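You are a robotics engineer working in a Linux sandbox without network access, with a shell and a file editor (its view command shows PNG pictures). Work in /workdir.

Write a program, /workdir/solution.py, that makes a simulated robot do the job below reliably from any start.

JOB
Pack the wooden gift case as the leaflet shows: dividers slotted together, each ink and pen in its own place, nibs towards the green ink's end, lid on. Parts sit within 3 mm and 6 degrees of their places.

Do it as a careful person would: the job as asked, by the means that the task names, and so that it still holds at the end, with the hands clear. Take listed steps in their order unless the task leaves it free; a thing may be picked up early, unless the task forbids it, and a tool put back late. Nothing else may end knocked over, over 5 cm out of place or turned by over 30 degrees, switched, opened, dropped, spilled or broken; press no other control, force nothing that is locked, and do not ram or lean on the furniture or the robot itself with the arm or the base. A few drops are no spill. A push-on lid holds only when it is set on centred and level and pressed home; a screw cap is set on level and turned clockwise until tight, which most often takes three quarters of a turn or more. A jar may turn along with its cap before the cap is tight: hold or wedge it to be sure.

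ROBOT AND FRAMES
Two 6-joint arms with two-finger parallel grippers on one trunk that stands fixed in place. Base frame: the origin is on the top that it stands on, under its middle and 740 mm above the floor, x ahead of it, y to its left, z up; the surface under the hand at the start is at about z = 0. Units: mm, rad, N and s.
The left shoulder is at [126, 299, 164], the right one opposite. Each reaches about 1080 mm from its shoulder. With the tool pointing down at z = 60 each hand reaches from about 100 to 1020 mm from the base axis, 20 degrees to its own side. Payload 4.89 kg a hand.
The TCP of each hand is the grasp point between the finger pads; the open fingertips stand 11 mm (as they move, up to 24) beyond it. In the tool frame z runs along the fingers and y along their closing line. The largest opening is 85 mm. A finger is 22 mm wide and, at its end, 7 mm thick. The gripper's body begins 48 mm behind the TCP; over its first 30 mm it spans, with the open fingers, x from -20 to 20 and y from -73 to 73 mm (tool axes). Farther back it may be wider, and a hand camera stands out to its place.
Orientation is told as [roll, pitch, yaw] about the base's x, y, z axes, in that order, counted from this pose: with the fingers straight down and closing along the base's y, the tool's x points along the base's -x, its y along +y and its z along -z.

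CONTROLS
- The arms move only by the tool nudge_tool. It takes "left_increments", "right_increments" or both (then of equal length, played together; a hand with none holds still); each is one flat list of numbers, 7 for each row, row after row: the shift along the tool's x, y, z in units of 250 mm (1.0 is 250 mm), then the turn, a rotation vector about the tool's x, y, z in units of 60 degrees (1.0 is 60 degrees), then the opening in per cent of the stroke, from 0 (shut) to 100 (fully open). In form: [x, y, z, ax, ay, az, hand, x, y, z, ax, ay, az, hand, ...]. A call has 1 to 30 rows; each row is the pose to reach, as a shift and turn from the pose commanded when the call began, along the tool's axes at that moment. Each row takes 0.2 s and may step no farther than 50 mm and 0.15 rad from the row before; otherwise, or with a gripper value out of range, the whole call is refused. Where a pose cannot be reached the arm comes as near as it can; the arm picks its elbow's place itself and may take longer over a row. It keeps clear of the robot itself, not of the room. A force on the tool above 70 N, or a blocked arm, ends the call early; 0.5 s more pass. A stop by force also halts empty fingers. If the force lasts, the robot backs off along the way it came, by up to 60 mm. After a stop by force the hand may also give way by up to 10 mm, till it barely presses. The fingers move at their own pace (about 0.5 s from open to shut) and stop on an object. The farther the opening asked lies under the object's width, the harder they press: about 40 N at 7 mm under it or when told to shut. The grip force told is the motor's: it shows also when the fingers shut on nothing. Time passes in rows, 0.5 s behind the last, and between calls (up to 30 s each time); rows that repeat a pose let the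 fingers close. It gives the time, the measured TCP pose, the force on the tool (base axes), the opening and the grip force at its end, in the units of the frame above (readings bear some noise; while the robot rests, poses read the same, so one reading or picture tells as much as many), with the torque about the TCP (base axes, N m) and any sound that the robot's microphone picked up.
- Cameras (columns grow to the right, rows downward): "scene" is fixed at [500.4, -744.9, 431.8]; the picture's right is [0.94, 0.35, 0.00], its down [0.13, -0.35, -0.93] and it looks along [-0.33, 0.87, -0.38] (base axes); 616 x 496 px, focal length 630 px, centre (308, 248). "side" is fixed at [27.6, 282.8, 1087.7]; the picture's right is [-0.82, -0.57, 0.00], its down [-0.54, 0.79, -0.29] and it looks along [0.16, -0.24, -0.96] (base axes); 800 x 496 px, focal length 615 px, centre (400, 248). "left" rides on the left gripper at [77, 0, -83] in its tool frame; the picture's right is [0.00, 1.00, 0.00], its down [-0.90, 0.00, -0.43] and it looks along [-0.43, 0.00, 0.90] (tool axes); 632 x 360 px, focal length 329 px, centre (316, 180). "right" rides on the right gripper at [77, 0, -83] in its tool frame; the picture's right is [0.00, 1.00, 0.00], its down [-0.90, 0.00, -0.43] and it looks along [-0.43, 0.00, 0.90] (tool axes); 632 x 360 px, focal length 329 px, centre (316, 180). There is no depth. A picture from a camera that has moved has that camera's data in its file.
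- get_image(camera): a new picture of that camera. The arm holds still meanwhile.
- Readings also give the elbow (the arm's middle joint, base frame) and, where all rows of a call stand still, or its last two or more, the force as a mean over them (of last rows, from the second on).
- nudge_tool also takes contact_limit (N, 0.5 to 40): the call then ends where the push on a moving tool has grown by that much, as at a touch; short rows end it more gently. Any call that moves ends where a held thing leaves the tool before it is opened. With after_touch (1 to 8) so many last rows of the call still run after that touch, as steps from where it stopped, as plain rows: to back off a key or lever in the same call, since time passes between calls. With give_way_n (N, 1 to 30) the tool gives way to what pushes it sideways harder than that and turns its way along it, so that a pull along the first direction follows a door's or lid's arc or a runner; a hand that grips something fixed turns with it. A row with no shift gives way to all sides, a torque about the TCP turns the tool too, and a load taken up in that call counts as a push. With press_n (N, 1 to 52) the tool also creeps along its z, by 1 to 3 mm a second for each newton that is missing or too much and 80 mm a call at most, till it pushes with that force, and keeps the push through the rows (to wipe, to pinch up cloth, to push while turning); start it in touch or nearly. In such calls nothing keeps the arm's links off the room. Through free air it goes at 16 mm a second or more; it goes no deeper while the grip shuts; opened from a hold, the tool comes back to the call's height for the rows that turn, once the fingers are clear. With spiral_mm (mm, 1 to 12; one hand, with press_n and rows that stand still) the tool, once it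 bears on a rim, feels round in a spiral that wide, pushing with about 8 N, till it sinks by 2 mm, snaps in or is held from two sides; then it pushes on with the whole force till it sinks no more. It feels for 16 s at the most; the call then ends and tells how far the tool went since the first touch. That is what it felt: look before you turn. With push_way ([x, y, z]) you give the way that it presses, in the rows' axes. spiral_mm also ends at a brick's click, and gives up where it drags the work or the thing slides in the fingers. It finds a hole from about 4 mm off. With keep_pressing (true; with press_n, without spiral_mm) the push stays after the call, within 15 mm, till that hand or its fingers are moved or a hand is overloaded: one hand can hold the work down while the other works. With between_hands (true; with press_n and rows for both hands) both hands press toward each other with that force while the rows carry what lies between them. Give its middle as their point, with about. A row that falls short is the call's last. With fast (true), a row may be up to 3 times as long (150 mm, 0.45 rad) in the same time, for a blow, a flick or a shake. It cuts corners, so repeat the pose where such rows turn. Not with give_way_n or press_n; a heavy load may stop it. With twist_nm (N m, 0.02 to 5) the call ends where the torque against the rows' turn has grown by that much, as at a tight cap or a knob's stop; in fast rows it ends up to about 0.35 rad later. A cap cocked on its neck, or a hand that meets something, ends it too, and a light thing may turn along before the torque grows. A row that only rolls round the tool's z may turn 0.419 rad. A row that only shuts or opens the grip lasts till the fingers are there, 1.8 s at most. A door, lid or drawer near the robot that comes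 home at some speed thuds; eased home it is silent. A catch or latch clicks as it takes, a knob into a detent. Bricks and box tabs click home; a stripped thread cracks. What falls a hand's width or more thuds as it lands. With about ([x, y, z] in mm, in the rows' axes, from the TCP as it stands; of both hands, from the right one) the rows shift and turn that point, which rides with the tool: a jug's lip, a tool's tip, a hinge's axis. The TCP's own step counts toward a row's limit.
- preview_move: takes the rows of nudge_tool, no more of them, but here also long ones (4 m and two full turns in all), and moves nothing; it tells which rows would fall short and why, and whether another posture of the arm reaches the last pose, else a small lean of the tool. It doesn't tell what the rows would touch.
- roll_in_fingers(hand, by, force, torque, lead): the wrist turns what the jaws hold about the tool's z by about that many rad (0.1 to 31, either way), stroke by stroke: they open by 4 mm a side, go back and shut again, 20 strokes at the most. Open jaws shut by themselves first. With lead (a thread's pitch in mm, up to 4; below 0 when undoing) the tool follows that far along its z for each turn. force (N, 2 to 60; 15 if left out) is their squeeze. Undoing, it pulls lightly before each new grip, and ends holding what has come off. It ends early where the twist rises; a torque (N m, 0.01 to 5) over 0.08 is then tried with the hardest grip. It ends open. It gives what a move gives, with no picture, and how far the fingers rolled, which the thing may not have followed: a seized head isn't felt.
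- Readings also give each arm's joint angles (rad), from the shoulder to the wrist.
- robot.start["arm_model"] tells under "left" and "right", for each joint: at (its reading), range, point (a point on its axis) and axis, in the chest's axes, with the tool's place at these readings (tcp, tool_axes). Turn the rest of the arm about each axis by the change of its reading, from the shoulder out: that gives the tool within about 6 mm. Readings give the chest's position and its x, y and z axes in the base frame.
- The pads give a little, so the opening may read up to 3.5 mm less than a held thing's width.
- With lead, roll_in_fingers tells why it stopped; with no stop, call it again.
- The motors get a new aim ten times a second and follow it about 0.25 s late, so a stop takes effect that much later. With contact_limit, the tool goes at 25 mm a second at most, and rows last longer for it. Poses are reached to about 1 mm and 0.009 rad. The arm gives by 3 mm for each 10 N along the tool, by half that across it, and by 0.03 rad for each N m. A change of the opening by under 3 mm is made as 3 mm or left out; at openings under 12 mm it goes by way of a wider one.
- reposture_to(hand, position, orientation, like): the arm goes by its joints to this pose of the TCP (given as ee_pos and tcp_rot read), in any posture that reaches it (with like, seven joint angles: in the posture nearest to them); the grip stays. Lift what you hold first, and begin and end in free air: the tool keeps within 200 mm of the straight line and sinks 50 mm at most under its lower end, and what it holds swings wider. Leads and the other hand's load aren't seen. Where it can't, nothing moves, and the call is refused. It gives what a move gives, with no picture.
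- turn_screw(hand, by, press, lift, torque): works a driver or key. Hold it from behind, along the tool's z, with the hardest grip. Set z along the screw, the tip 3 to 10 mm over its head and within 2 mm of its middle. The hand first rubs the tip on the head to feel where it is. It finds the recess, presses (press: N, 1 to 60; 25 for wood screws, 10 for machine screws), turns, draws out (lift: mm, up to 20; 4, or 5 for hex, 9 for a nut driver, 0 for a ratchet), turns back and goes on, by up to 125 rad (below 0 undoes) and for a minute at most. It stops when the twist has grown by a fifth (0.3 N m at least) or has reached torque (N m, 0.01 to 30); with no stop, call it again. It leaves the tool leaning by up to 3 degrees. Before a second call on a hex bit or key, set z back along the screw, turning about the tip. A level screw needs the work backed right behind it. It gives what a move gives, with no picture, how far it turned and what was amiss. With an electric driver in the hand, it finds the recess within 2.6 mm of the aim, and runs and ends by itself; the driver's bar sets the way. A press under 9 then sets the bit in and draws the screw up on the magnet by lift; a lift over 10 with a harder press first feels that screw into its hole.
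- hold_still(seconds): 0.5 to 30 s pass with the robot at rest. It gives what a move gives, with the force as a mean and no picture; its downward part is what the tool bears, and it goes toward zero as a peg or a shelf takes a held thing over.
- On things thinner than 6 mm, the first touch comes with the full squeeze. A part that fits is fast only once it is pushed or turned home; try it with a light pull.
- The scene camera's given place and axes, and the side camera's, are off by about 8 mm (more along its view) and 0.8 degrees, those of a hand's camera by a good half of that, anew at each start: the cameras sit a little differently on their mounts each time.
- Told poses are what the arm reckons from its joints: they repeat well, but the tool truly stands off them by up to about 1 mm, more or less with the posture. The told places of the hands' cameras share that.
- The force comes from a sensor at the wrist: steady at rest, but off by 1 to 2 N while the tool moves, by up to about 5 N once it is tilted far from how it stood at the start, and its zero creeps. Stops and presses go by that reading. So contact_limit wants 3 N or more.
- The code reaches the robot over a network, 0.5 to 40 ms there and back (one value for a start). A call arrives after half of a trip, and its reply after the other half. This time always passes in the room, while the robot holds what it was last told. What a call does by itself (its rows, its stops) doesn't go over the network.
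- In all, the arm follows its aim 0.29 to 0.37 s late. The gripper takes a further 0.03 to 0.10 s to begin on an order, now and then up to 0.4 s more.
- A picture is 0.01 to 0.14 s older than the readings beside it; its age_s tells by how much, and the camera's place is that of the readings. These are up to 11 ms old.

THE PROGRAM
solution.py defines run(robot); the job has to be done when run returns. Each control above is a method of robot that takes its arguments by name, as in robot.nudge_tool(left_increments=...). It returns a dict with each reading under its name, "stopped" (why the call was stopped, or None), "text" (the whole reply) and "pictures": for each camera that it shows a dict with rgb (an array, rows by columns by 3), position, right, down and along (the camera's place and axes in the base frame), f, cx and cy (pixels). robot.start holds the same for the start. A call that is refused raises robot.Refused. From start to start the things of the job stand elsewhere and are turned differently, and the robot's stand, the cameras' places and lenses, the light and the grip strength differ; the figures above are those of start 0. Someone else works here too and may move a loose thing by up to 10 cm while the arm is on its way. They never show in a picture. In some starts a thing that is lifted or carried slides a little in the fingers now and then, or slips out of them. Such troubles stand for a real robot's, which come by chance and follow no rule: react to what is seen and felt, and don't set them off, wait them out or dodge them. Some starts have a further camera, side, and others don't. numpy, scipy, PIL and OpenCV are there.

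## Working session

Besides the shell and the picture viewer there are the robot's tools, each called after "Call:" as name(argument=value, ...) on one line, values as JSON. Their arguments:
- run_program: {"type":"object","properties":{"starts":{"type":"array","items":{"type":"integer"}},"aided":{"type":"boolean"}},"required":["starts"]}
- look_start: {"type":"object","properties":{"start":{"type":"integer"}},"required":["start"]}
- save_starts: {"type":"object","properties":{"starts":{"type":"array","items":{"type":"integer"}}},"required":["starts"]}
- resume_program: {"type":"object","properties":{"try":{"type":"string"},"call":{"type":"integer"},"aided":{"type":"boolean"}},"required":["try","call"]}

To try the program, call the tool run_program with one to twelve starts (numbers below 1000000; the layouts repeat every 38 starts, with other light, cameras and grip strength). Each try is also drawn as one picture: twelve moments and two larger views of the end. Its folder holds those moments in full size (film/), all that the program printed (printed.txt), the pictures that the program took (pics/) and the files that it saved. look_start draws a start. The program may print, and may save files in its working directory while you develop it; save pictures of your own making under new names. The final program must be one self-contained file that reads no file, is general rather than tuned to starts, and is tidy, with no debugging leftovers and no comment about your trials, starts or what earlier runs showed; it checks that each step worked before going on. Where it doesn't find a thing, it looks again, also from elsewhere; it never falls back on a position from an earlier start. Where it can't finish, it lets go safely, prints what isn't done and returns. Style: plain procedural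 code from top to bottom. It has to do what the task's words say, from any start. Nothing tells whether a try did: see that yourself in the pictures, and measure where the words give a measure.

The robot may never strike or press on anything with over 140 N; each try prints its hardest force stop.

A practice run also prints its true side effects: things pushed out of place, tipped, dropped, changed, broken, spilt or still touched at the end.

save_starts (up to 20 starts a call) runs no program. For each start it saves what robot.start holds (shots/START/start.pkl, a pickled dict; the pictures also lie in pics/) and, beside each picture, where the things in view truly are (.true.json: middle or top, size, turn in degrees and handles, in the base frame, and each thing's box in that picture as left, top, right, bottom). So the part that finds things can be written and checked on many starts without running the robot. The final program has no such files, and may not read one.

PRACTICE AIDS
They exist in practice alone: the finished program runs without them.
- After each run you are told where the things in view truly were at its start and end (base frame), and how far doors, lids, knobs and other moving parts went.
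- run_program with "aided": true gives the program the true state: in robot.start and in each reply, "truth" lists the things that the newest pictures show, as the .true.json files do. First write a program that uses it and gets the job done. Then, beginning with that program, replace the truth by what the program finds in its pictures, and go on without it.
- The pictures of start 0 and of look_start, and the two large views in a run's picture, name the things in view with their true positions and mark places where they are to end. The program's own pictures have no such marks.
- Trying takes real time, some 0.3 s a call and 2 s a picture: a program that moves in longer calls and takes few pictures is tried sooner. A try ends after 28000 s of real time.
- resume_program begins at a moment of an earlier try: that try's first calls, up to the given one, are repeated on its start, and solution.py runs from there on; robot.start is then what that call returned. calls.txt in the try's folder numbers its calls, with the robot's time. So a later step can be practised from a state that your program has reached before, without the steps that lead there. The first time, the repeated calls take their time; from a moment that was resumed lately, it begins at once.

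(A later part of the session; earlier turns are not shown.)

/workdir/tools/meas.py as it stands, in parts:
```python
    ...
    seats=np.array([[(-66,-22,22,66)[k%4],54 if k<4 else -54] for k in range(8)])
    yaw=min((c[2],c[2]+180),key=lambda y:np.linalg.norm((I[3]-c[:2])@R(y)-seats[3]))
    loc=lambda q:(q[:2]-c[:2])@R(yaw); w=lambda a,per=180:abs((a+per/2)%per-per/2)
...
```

View /workdir/view/v2.png

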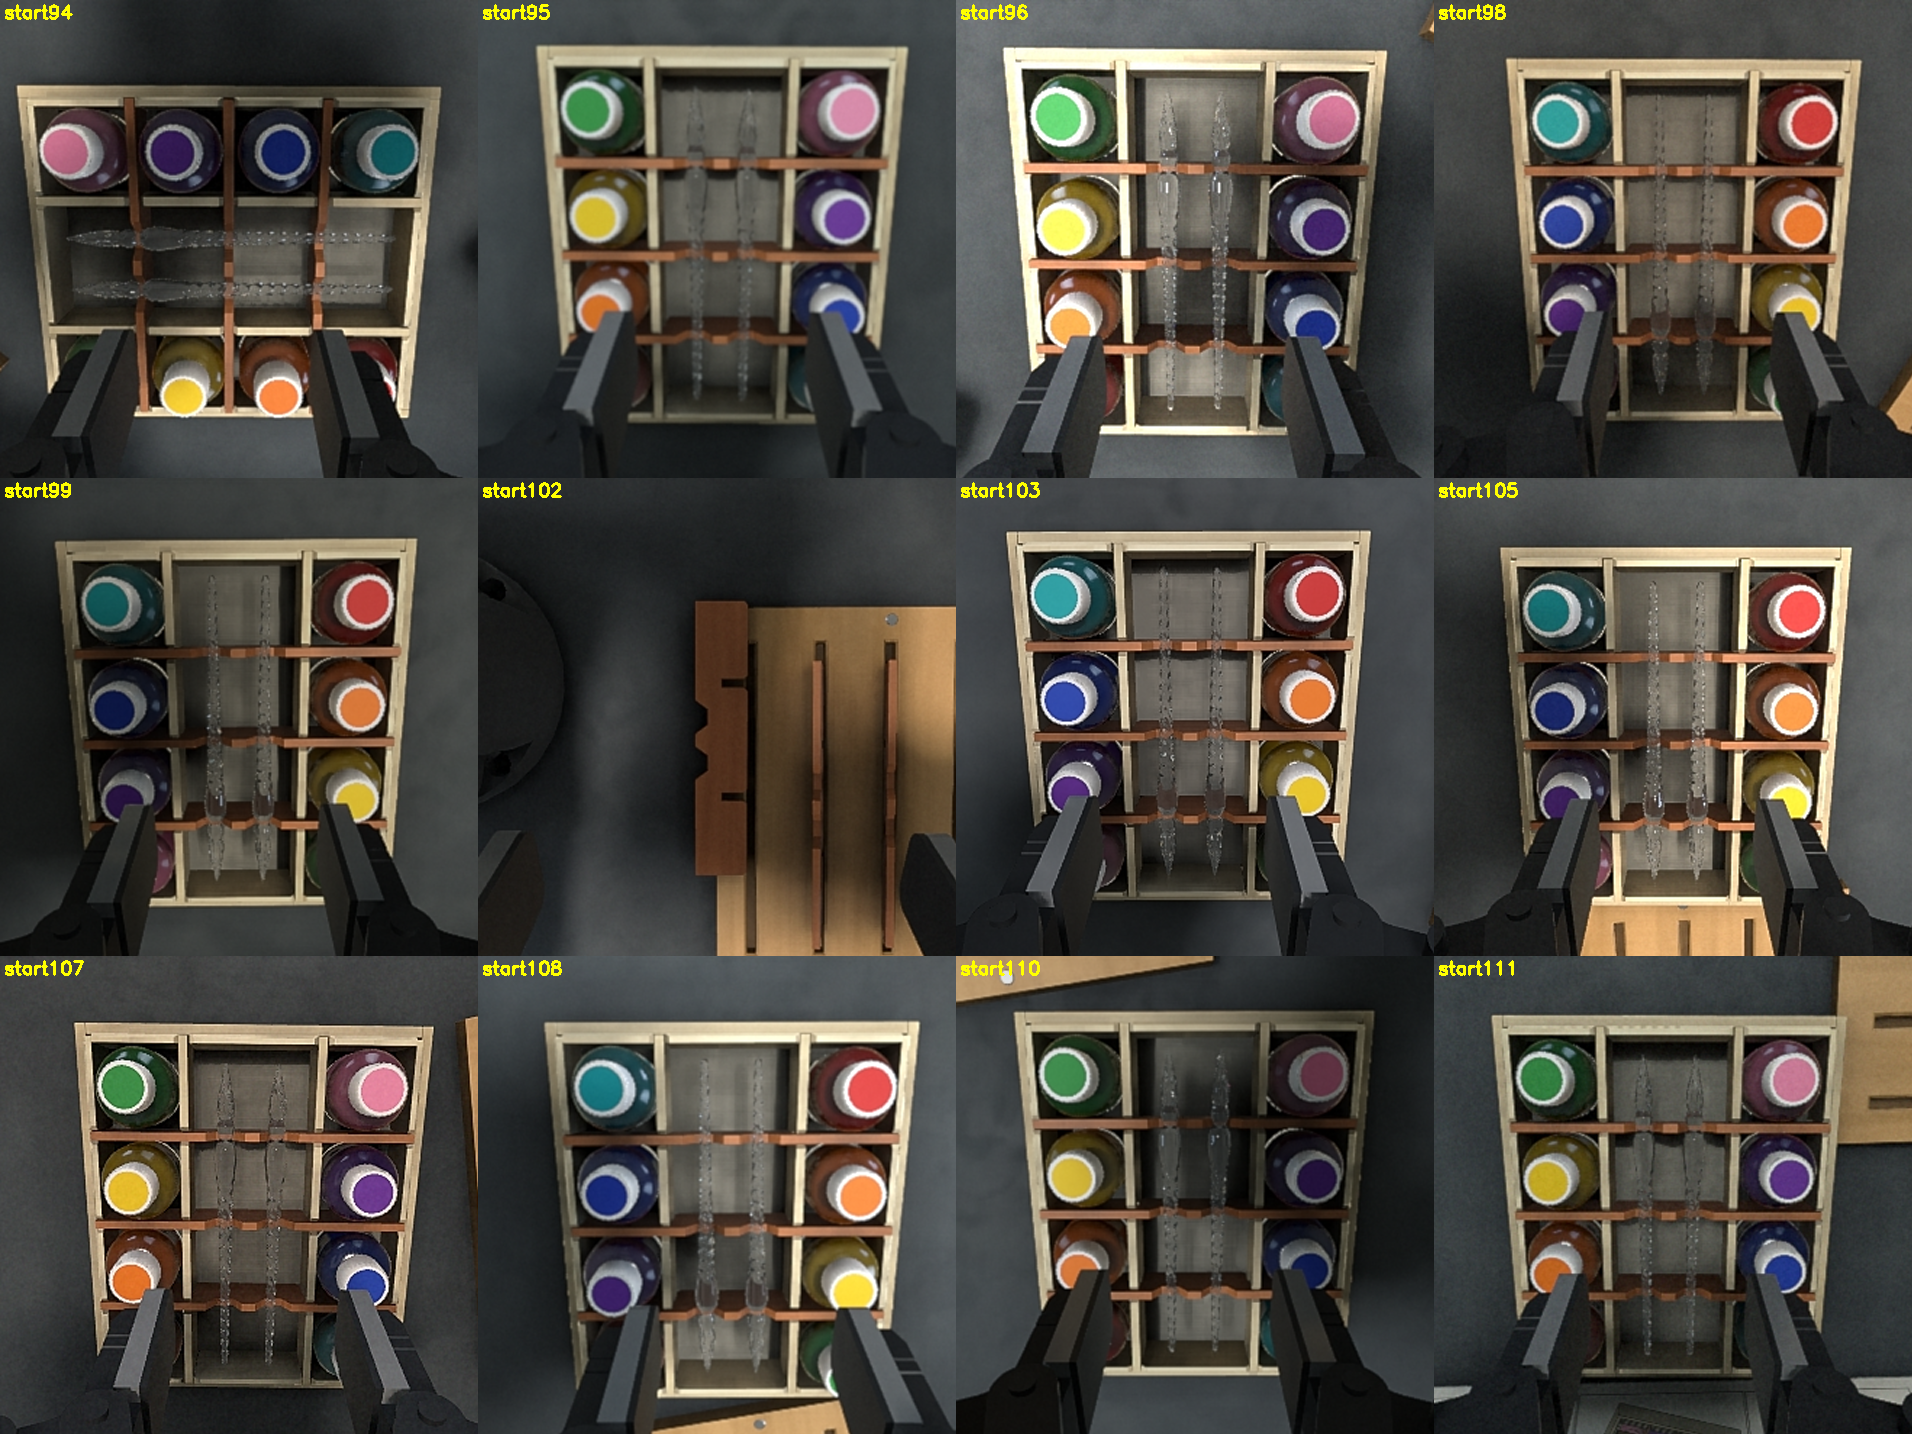

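View /workdir/view/v5.png

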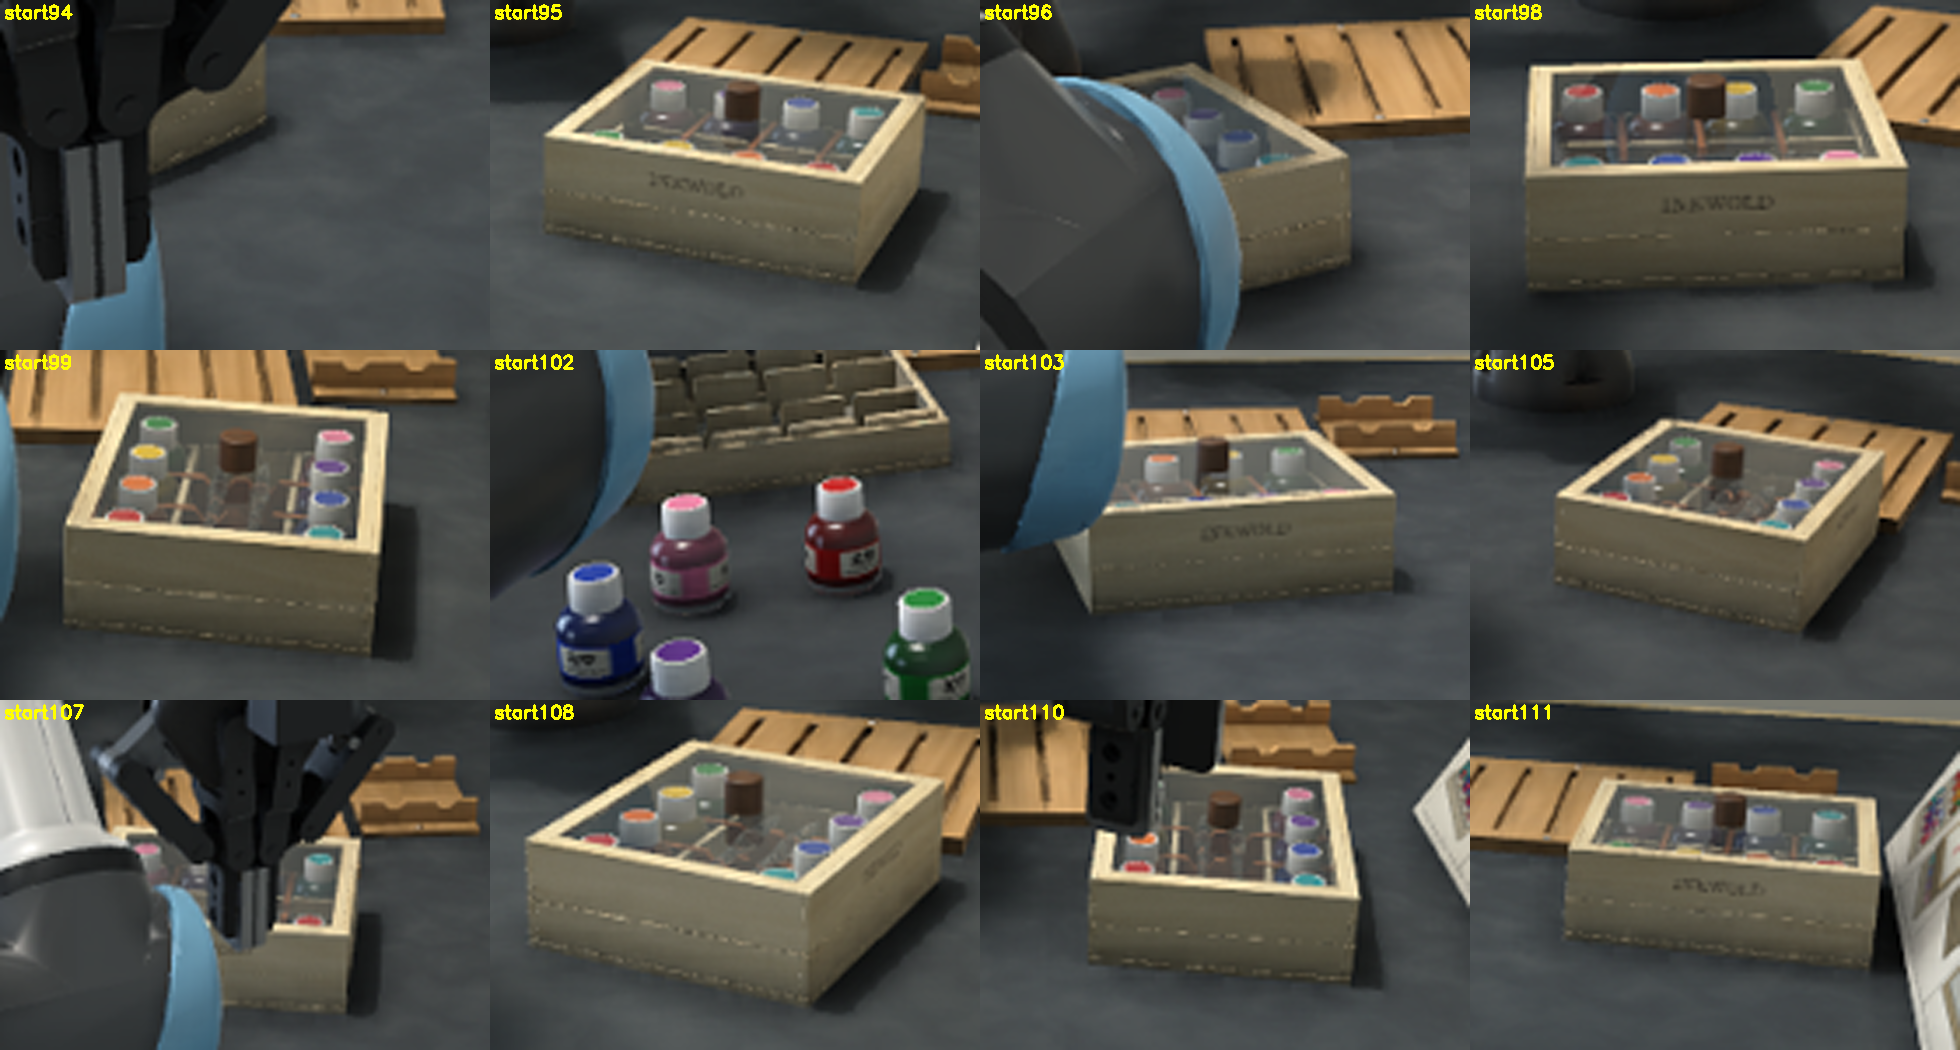

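```bash
cd /workdir && sed -i 's/(I\[3\]-c\[:2\])/(I[3][:2]-c[:2])/' tools/meas.py && python3 tools/meas.py <<'E'
94|177 105 44|199 82 -136;155 129 44|145 76 -47;208 136 -46;177 106 134|91 98 0;122 129 0;154 159 0;187 189 0;166 20 0;198 50 0;230 81 0;262 111 0|167 113 50;185 95 42
95|371 91 -2|372 123 178;370 58 178|415 89 88;327 93 88;372 91 -92|434 34 0;390 36 0;347 38 0;303 39 0;439 142 0;396 144 0;351 145 0;307 147 0|372 79 180;373 103 175
96|167 150 113|197 162 112;138 137 113|183 109 23;151 191 -157;167 149 -157|-;126 108 0;109 148 0;93 190 0;243 110 0;225 150 0;208 190 0;192 231 0|157 145 112;179 154 100|167 150 -67
98|249 33 26|263 5 26;235 63 -154|209 15 116;289 53 -64;249 34 116|166 53 0;206 72 0;245 91 0;284 111 0;214 -44 0;253 -25 0;293 -6 0;332 14 0|243 44 26;253 23 26
99|369 -76 -98|400 -81 -98;337 -72 -98|362 -120 -8;376 -32 -8;369 -76 -8|305 -134 0;313 -90 0;319 -47 0;326 -3 0;413 -150 0;419 -105 0;424 -62 0;432 -19 0|356 -75 83;381 -79 88
103|322 -79 -170|328 -110 10;317 -47 10|279 -86 -80;366 -71 -80;322 -79 -80|248 -38 0;291 -30 0;335 -22 0;378 -15 0;267 -144 0;310 -136 0;353 -129 0;396 -121 0|319 -66 10;323 -91 7
105|326 92 -92|358 91 88;294 94 88|324 48 178;327 137 -2;326 92 178|271 29 0;272 73 0;273 117 0;275 161 0;378 25 0;380 69 0;380 113 0;381 156 0|314 92 89;337 91 90
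107|303 18 -12|309 49 -12;296 -14 -12|346 8 -102;260 26 -102;303 17 -102|356 -49 0;313 -41 0;271 -32 0;227 -23 0;379 57 0;336 65 0;292 74 0;249 83 0|302 5 171;307 29 167
108|319 71 -101|351 65 79;288 77 79|312 28 170;328 114 -11;319 71 169|254 16 0;262 59 0;271 102 0;278 145 0;360 -4 0;368 38 0;377 83 0;384 126 0|307 72 81;332 68 79
110|399 72 -98|430 68 82;367 77 82|392 28 172;405 116 -8;398 72 172|335 15 0;342 58 0;348 102 0;355 145 0;442 -1 0;448 43 0;455 86 0;461 130 0|386 73 81;410 70 105
111|456 103 178|458 135 178;455 71 178|500 101 88;413 105 -92;457 103 88|521 47 0;478 48 0;433 50 0;389 52 0;524 155 0;480 156 0;436 158 0;393 159 0|457 91 177;458 115 177
E
cat tools/mont.py; python3 - <<'E'
import cv2,numpy as np,glob,os
d='/workdir/runs/033_start102/pics/'
N=[123,131,143,155,158,163,199,202,206,240,243,248,275,282,295,298,301,306,319,323]
ims=[]
for n in N:
    f=glob.glob(d+f'{n:03d}_*.png')[0]; im=cv2.resize(cv2.imread(f),(490,279),interpolation=cv2.INTER_AREA); cv2.putText(im,os.path.basename(f),(4,18),0,.6,(0,255,255),2); ims.append(im)
cv2.imwrite('/workdir/view/a.png',np.vstack([np.hstack(ims[i:i+4]) for i in range(0,len(ims),4)]))
E
ls runs/033_start102/film; grep -v preview runs/033_start102/calls.txt | awk '{printf "%s:%s:%s  ",$1,$2,substr($4,1,5)}' | cut -c1-6000
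```

```text
94 dividers 1.6mm 1deg  inks 1.7  pens 1.6 1.2 [[-1.6, 12.7], [-1.2, -12.8]] told yaw off [6, 2]
95 dividers 1.0mm 0deg  inks 1.3  pens 1.5 1.6 [[-1.4, 12.0], [-1.6, -12.1]] told yaw off [2, 3]
96 dividers 1.3mm 1deg  inks 1.5  pens 1.5 1.0 [[-0.7, 11.2], [-1.0, -12.6]] told yaw off [1, 13] lid 0.0mm 0deg
98 dividers 1.4mm 0deg  inks 0.8  pens 0.6 1.9 [[-0.6, 12.5], [-0.8, -10.7]] told yaw off [0, 0]
99 dividers 1.0mm 0deg  inks 1.6  pens 1.0 1.3 [[-0.8, 13.0], [-1.3, -12.3]] told yaw off [1, 6]
103 dividers 0.8mm 0deg  inks 0.8  pens 1.1 1.2 [[-0.7, 13.3], [-1.1, -12.0]] told yaw off [0, 3]
105 dividers 1.2mm 0deg  inks 1.7  pens 0.7 1.6 [[-0.4, 12.0], [-0.6, -11.0]] told yaw off [1, 2]
107 dividers 1.1mm 0deg  inks 1.9  pens 1.8 1.9 [[-1.7, 12.9], [-1.6, -11.6]] told yaw off [3, 1]
108 dividers 1.4mm 1deg  inks 1.2  pens 1.4 1.0 [[-1.3, 12.0], [-0.5, -13.3]] told yaw off [2, 0]
110 dividers 1.0mm 0deg  inks 1.6  pens 1.0 1.4 [[-0.8, 13.0], [-0.4, -11.2]] told yaw off [1, 23]
111 dividers 1.1mm 0deg  inks 1.9  pens 1.5 1.6 [[-1.4, 12.0], [-1.6, -12.1]] told yaw off [1, 1]
import sys,cv2,numpy as np
def mont(files,out,cols=3,scale=1.0):
    ims=[cv2.imread(f) if isinstance(f,str) else f for f in files]
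    h=max(i.shape[0] for i in ims);w=max(i.shape[1] for i in ims)
    rows=(len(ims)+cols-1)//cols
    M=np.zeros((rows*h,cols*w,3),np.uint8)
    for k,i in enumerate(ims):
        r,c=divmod(k,cols);M[r*h:r*h+i.shape[0],c*w:c*w+i.shape[1]]=i
        if isinstance(files[k],str): cv2.putText(M,files[k][-32:],(c*w+3,r*h+14),0,0.5,(0,255,255),1)
    if scale!=1: M=cv2.resize(M,None,fx=scale,fy=scale,interpolation=cv2.INTER_AREA if scale<1 else cv2.INTER_CUBIC)
    cv2.imwrite(out,M)
if __name__=='__main__':
    mont(sys.argv[4:],sys.argv[1],int(sys.argv[2]),float(sys.argv[3]))
00_0s.png
01_24s.png
02_64s.png
03_89s.png
04_114s.png
05_167s.png
06_211s.png
07_300s.png
08_376s.png
09_468s.png
10_653s.png
11_711s.png
1:1.5:nudge  2:2.9:nudge  4:6.0:nudge  6:9.3:nudge  7:9.3:get_i  9:11.5:nudge  10:11.6:get_i  12:13.0:nudge  13:13.0:get_i  15:15.7:nudge  16:15.7:get_i  18:17.4:nudge  19:17.4:get_i  21:21.1:nudge  23:24.1:nudge  24:24.1:get_i  26:26.6:nudge  27:26.6:get_i  29:28.7:nudge  30:28.7:get_i  32:30.8:nudge  33:30.8:get_i  35:36.4:nudge  36:36.4:get_i  38:39.9:nudge  39:39.9:get_i  41:42.2:nudge  42:42.2:get_i  44:45.6:nudge  45:45.6:get_i  47:47.9:nudge  48:47.9:get_i  50:50.2:nudge  51:50.2:get_i  53:52.7:nudge  54:52.7:get_i  56:55.2:nudge  57:55.2:get_i  59:59.2:nudge  61:64.3:nudge  62:65.9:nudge  63:65.9:get_i  65:69.4:nudge  66:69.4:get_i  68:71.7:nudge  69:71.7:get_i  71:74.8:nudge  72:74.8:get_i  74:77.6:nudge  75:77.7:get_i  77:79.9:nudge  78:79.9:get_i  80:82.4:nudge  81:82.4:get_i  83:84.9:nudge  84:84.9:get_i  86:93.6:nudge  87:97.0:nudge  89:99.5:nudge  90:99.5:get_i  92:101.8:nudge  93:101.8:get_i  95:103.5:nudge  96:103.5:get_i  98:106.4:nudge  99:107.9:nudge  100:109.9:nudge  101:111.4:nudge  102:114.0:nudge  104:117.3:nudge  105:117.3:get_i  107:118.8:nudge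  108:122.4:nudge  109:124.1:nudge  111:125.6:nudge  112:125.6:get_i  113:126.8:nudge  114:129.7:nudge  115:131.5:nudge  116:136.4:nudge  117:138.3:nudge  118:140.5:nudge  119:141.8:nudge  121:144.7:nudge  122:144.7:get_i  124:148.0:nudge  125:149.4:nudge  126:151.5:nudge  127:152.9:nudge  128:155.2:nudge  129:156.5:nudge  131:158.2:nudge  132:158.2:get_i  134:161.7:nudge  135:161.7:get_i  137:166.8:nudge  138:168.0:nudge  139:168.0:get_i  141:178.8:nudge  142:180.3:nudge  143:182.3:nudge  144:183.8:nudge  145:186.4:nudge  147:189.1:nudge  149:194.3:nudge  150:196.3:nudge  152:200.6:nudge  153:202.7:nudge  154:205.5:nudge  155:207.2:nudge  156:208.8:nudge  157:211.2:nudge  159:216.3:nudge  160:218.4:nudge  162:223.1:nudge  163:224.5:nudge  164:229.2:nudge  165:231.0:nudge  166:233.3:nudge  168:235.0:nudge  169:235.0:get_i  171:238.5:nudge  172:238.5:get_i  174:243.5:nudge  175:244.8:nudge  176:244.8:get_i  178:256.6:nudge  179:258.0:nudge  180:260.1:nudge  181:261.5:nudge  182:264.2:nudge  184:266.9:nudge  186:271.9:nudge  187:274.0:nudge  189:278.2:nudge  190:280.1:nudge  191:282.9:nudge  192:284.6:nudge  193:286.2:nudge  194:288.7:nudge  196:293.8:nudge  197:295.8:nudge  199:300.5:nudge  200:301.9:nudge  201:306.2:nudge  202:307.7:nudge  203:310.0:nudge  205:311.7:nudge  206:311.7:get_i  208:315.1:nudge  209:315.1:get_i  211:320.2:nudge  212:321.5:nudge  213:321.5:get_i  215:333.9:nudge  216:335.4:nudge  217:337.4:nudge  218:338.9:nudge  219:341.6:nudge  220:342.8:nudge  222:345.7:nudge  224:350.7:nudge  225:352.8:nudge  227:357.1:nudge  228:358.9:nudge  229:361.8:nudge  230:363.2:nudge  231:364.7:nudge  232:367.5:nudge  234:371.6:nudge  236:376.3:nudge  237:376.3:get_i  239:377.8:nudge  240:381.3:nudge  241:382.9:nudge  243:384.4:nudge  244:384.4:get_i  245:385.7:nudge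  246:388.5:nudge  247:390.4:nudge  248:395.2:nudge  249:397.1:nudge  250:399.3:nudge  251:400.6:nudge  253:405.1:nudge  255:407.0:nudge  256:407.0:get_i  258:408.5:nudge  259:408.5:get_i  261:412.0:nudge  262:412.0:get_i  264:417.0:nudge  265:418.3:nudge  266:418.3:get_i  268:428.5:nudge  269:429.9:nudge  270:433.6:nudge  271:434.9:nudge  272:438.5:nudge  273:439.8:nudge  274:442.0:nudge  275:443.3:nudge  277:444.8:nudge  278:444.8:get_i  280:449.9:nudge  281:451.9:nudge  282:451.9:get_i  284:454.8:nudge  285:454.8:get_i  287:467.6:nudge  288:471.5:nudge  289:472.9:nudge  290:476.6:nudge  291:477.9:nudge  292:479.9:nudge  293:481.2:nudge  294:483.4:nudge  295:484.7:nudge  297:486.2:nudge  298:486.2:get_i  302:491.3:nudge  303:496.4:nudge  304:497.2:nudge  305:497.2:get_i  307:499.3:nudge  308:499.3:get_i  310:511.8:nudge  311:515.7:nudge  312:517.1:nudge  313:521.0:nudge  314:522.2:nudge  315:524.3:nudge  316:525.5:nudge  317:527.8:nudge  318:529.1:nudge  320:530.5:nudge  321:530.5:get_i  323:535.6:nudge  324:540.7:nudge  325:541.5:nudge  326:541.5:get_i  328:543.6:nudge  329:543.6:get_i  331:556.4:nudge  332:560.2:nudge  333:561.6:nudge  334:565.3:nudge  335:566.6:nudge  336:568.6:nudge  337:569.9:nudge  338:572.1:nudge  339:573.4:nudge  341:574.9:nudge  342:574.9:get_i  344:580.0:nudge  345:585.0:nudge  346:585.9:nudge  347:585.9:get_i  349:588.0:nudge  350:588.0:get_i  352:600.0:nudge  353:603.9:nudge  354:605.3:nudge  355:609.0:nudge  356:610.3:nudge  357:612.3:nudge  358:613.6:nudge  359:615.8:nudge  360:617.1:nudge  362:618.6:nudge  363:618.6:get_i  365:623.6:nudge  366:628.7:nudge  367:629.6:nudge  368:629.6:get_i  370:631.6:nudge  371:631.6:get_i  373:643.6:nudge  374:647.5:nudge  375:648.9:nudge  376:652.7:nudge  377:654.0:nudge  378:655.8:nudge  379:657.1:nudge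  380:659.3:nudge  381:660.6:nudge  383:662.3:nudge  384:662.3:get_i  386:667.4:nudge  387:672.4:nudge  388:673.3:nudge  389:673.3:get_i  391:675.4:nudge  392:675.4:get_i  394:688.2:nudge  395:692.1:nudge  396:693.5:nudge  397:697.3:nudge  398:698.5:nudge  399:700.6:nudge  400:701.8:nudge  401:704.1:nudge  402:705.3:nudge  404:710.4:nudge  405:711.2:nudge  
```

View /workdir/view/a.png

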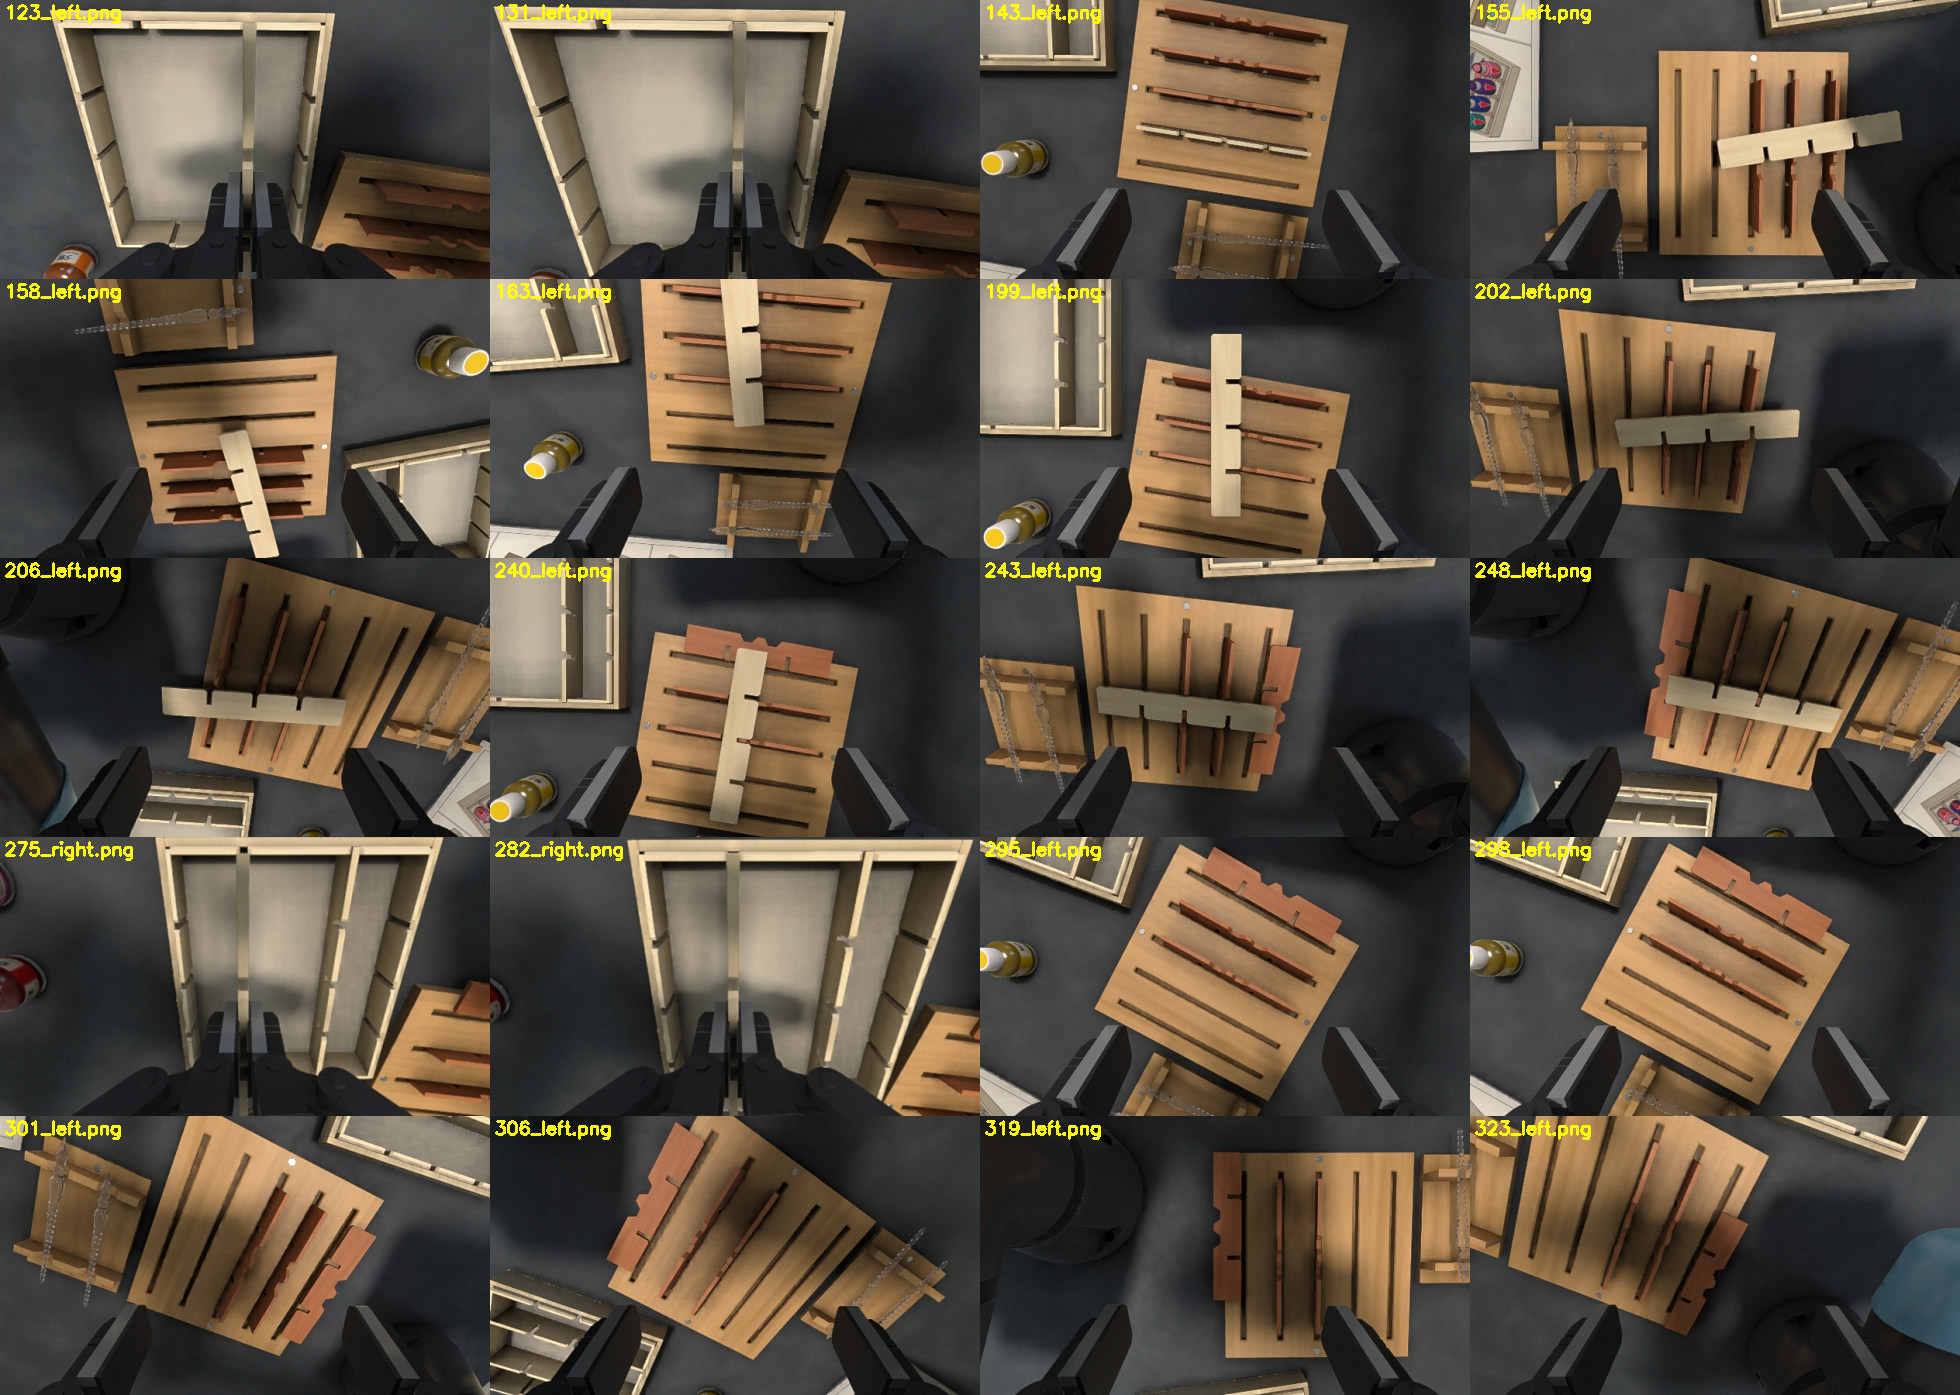

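```bash
cd /workdir && python3 - <<'E'
import cv2,numpy as np
d='/workdir/runs/033_start102/film/'
ims=[cv2.resize(cv2.imread(d+f)[0:260,200:480],None,fx=3,fy=3,interpolation=cv2.INTER_CUBIC) for f in ('06_211s.png','07_300s.png')]
cv2.imwrite('/workdir/view/a.png',np.hstack(ims))
E
cat build.sh; wc -l dev/*.py; cat tools/final.py | head -40; awk '/^def set_divider/,/^def [a-z_]*pen/' solution.py | head -120
```

```text
#!/bin/sh
cat dev/p[0-9]*.py dev/x_dbg.py dev/${1:-x_t3}.py > solution.py && python3 -m py_compile solution.py
    41 dev/base0.py
    49 dev/p0_head.py
    98 dev/p1_arm.py
   181 dev/p2_move.py
   115 dev/p3_see.py
   307 dev/p4_find.py
   174 dev/p4z_fallen.py
   136 dev/p5_plan.py
   163 dev/p6_survey.py
   370 dev/p7_task.py
   237 dev/p8_fallen.py
    67 dev/p9_run.py
  1165 dev/solution_v1.py
    19 dev/x_d.py
    50 dev/x_dbg.py
    15 dev/x_f.py
    16 dev/x_r.py
    28 dev/x_t1.py
    19 dev/x_t2.py
     3 dev/x_t3.py
  3253 total
import glob,ast,re,collections
src=''.join(open(f).read() for f in sorted(glob.glob('/workdir/dev/p[0-9]*.py')))
lines=[l for l in src.split('\n') if not re.match(r'\s*(say\(|now\.robot\.tag)',l)]
src=re.sub(r'\n{4,}','\n\n\n','\n'.join(lines)).rstrip('\n')+'\n'
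src=re.sub(r'\n+(# -{20,})',r'\n\n\n\1',src)
open('/workdir/solution.py','w').write(src)
tree=ast.parse(src)
uses=collections.Counter(n.id for n in ast.walk(tree) if isinstance(n,ast.Name) and isinstance(n.ctx,ast.Load))
tops=[n.name for n in tree.body if isinstance(n,(ast.FunctionDef,ast.ClassDef))]+[m.id for n in tree.body if isinstance(n,ast.Assign) for t in n.targets for m in ast.walk(t) if isinstance(m,ast.Name)]
print('unused',[t for t in tops if not uses[t]],'dups',[t for t,c in collections.Counter(tops).items() if c>1])
for f in ast.walk(tree):
    if isinstance(f,ast.FunctionDef):
        st={n.id for n in ast.walk(f) if isinstance(n,ast.Name) and isinstance(n.ctx,ast.Store)}|{a.arg for a in f.args.args}
        ld={n.id for n in ast.walk(f) if isinstance(n,ast.Name) and isinstance(n.ctx,ast.Load)}
        if st-ld-{'_'}: print('  unused in',f.name,st-ld-{'_'})
attrs=collections.Counter((n.attr,type(n.ctx).__name__) for n in ast.walk(tree) if isinstance(n,ast.Attribute))
kw={k.arg for n in ast.walk(tree) if isinstance(n,ast.Call) and getattr(n.func,'id','')=='Record' for k in n.keywords}
print('attrs never read',[a for a in kw|{a for a,c in attrs if c=='Store'} if a and not attrs[a,'Load']])
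L=src.split('\n'); print(len(L),'lines;',sum(len(l)>120 for l in L),'over 120; say' ,src.count('say('))
def set_divider(kind, number, x, y, yaw, again):
    half, slot = DIVIDERS[kind].half, now.slots[kind][number]
    now.racked.discard(slot)
    grips = [(10 * abs(lean), grip(72 - half, -9, -19, lean)) for lean in LEANS]
    seats = [frame_at(now.case, x, y, SHELF, yaw + turn) for turn in (0, np.pi)]
    taken = take_fallen_divider(kind, slot, grips, seats) if again else None
    plan, held = taken or take_standing_divider(kind, racked_divider(kind, slot), grips, seats)
    hand = plan.hand

    def seat():
        return frame_at(now.case, x, y, SHELF, yaw + np.pi * plan.goal)

    block = vec(-half - 5, -4, -DIVIDER_HEIGHT), vec(half + 5, 4, 2)
    bring_over(hand, held, seat, *block)
    for allowance in (0, -2, 2):        # the divider may have slid along the fingers
        held = level_on_liner(hand, held, seat(), DIVIDERS[kind].liner)
        bring_over(hand, held, seat, *block, height=48)
        short = slide_in(hand, held, shifted(seat(), allowance), half)
        if short < 2:
            return let_go(hand, 16)
        go(hand, *raised(now.aim[hand], 60), step=6)
    raise Trouble("it does not go down into its grooves")


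def divider_balls(kind):
    return balls(vec(10 - DIVIDERS[kind].half, 0, -15), vec(DIVIDERS[kind].half - 10, 0, -15), 12, 9)


def pen_views(hand, frame):
```

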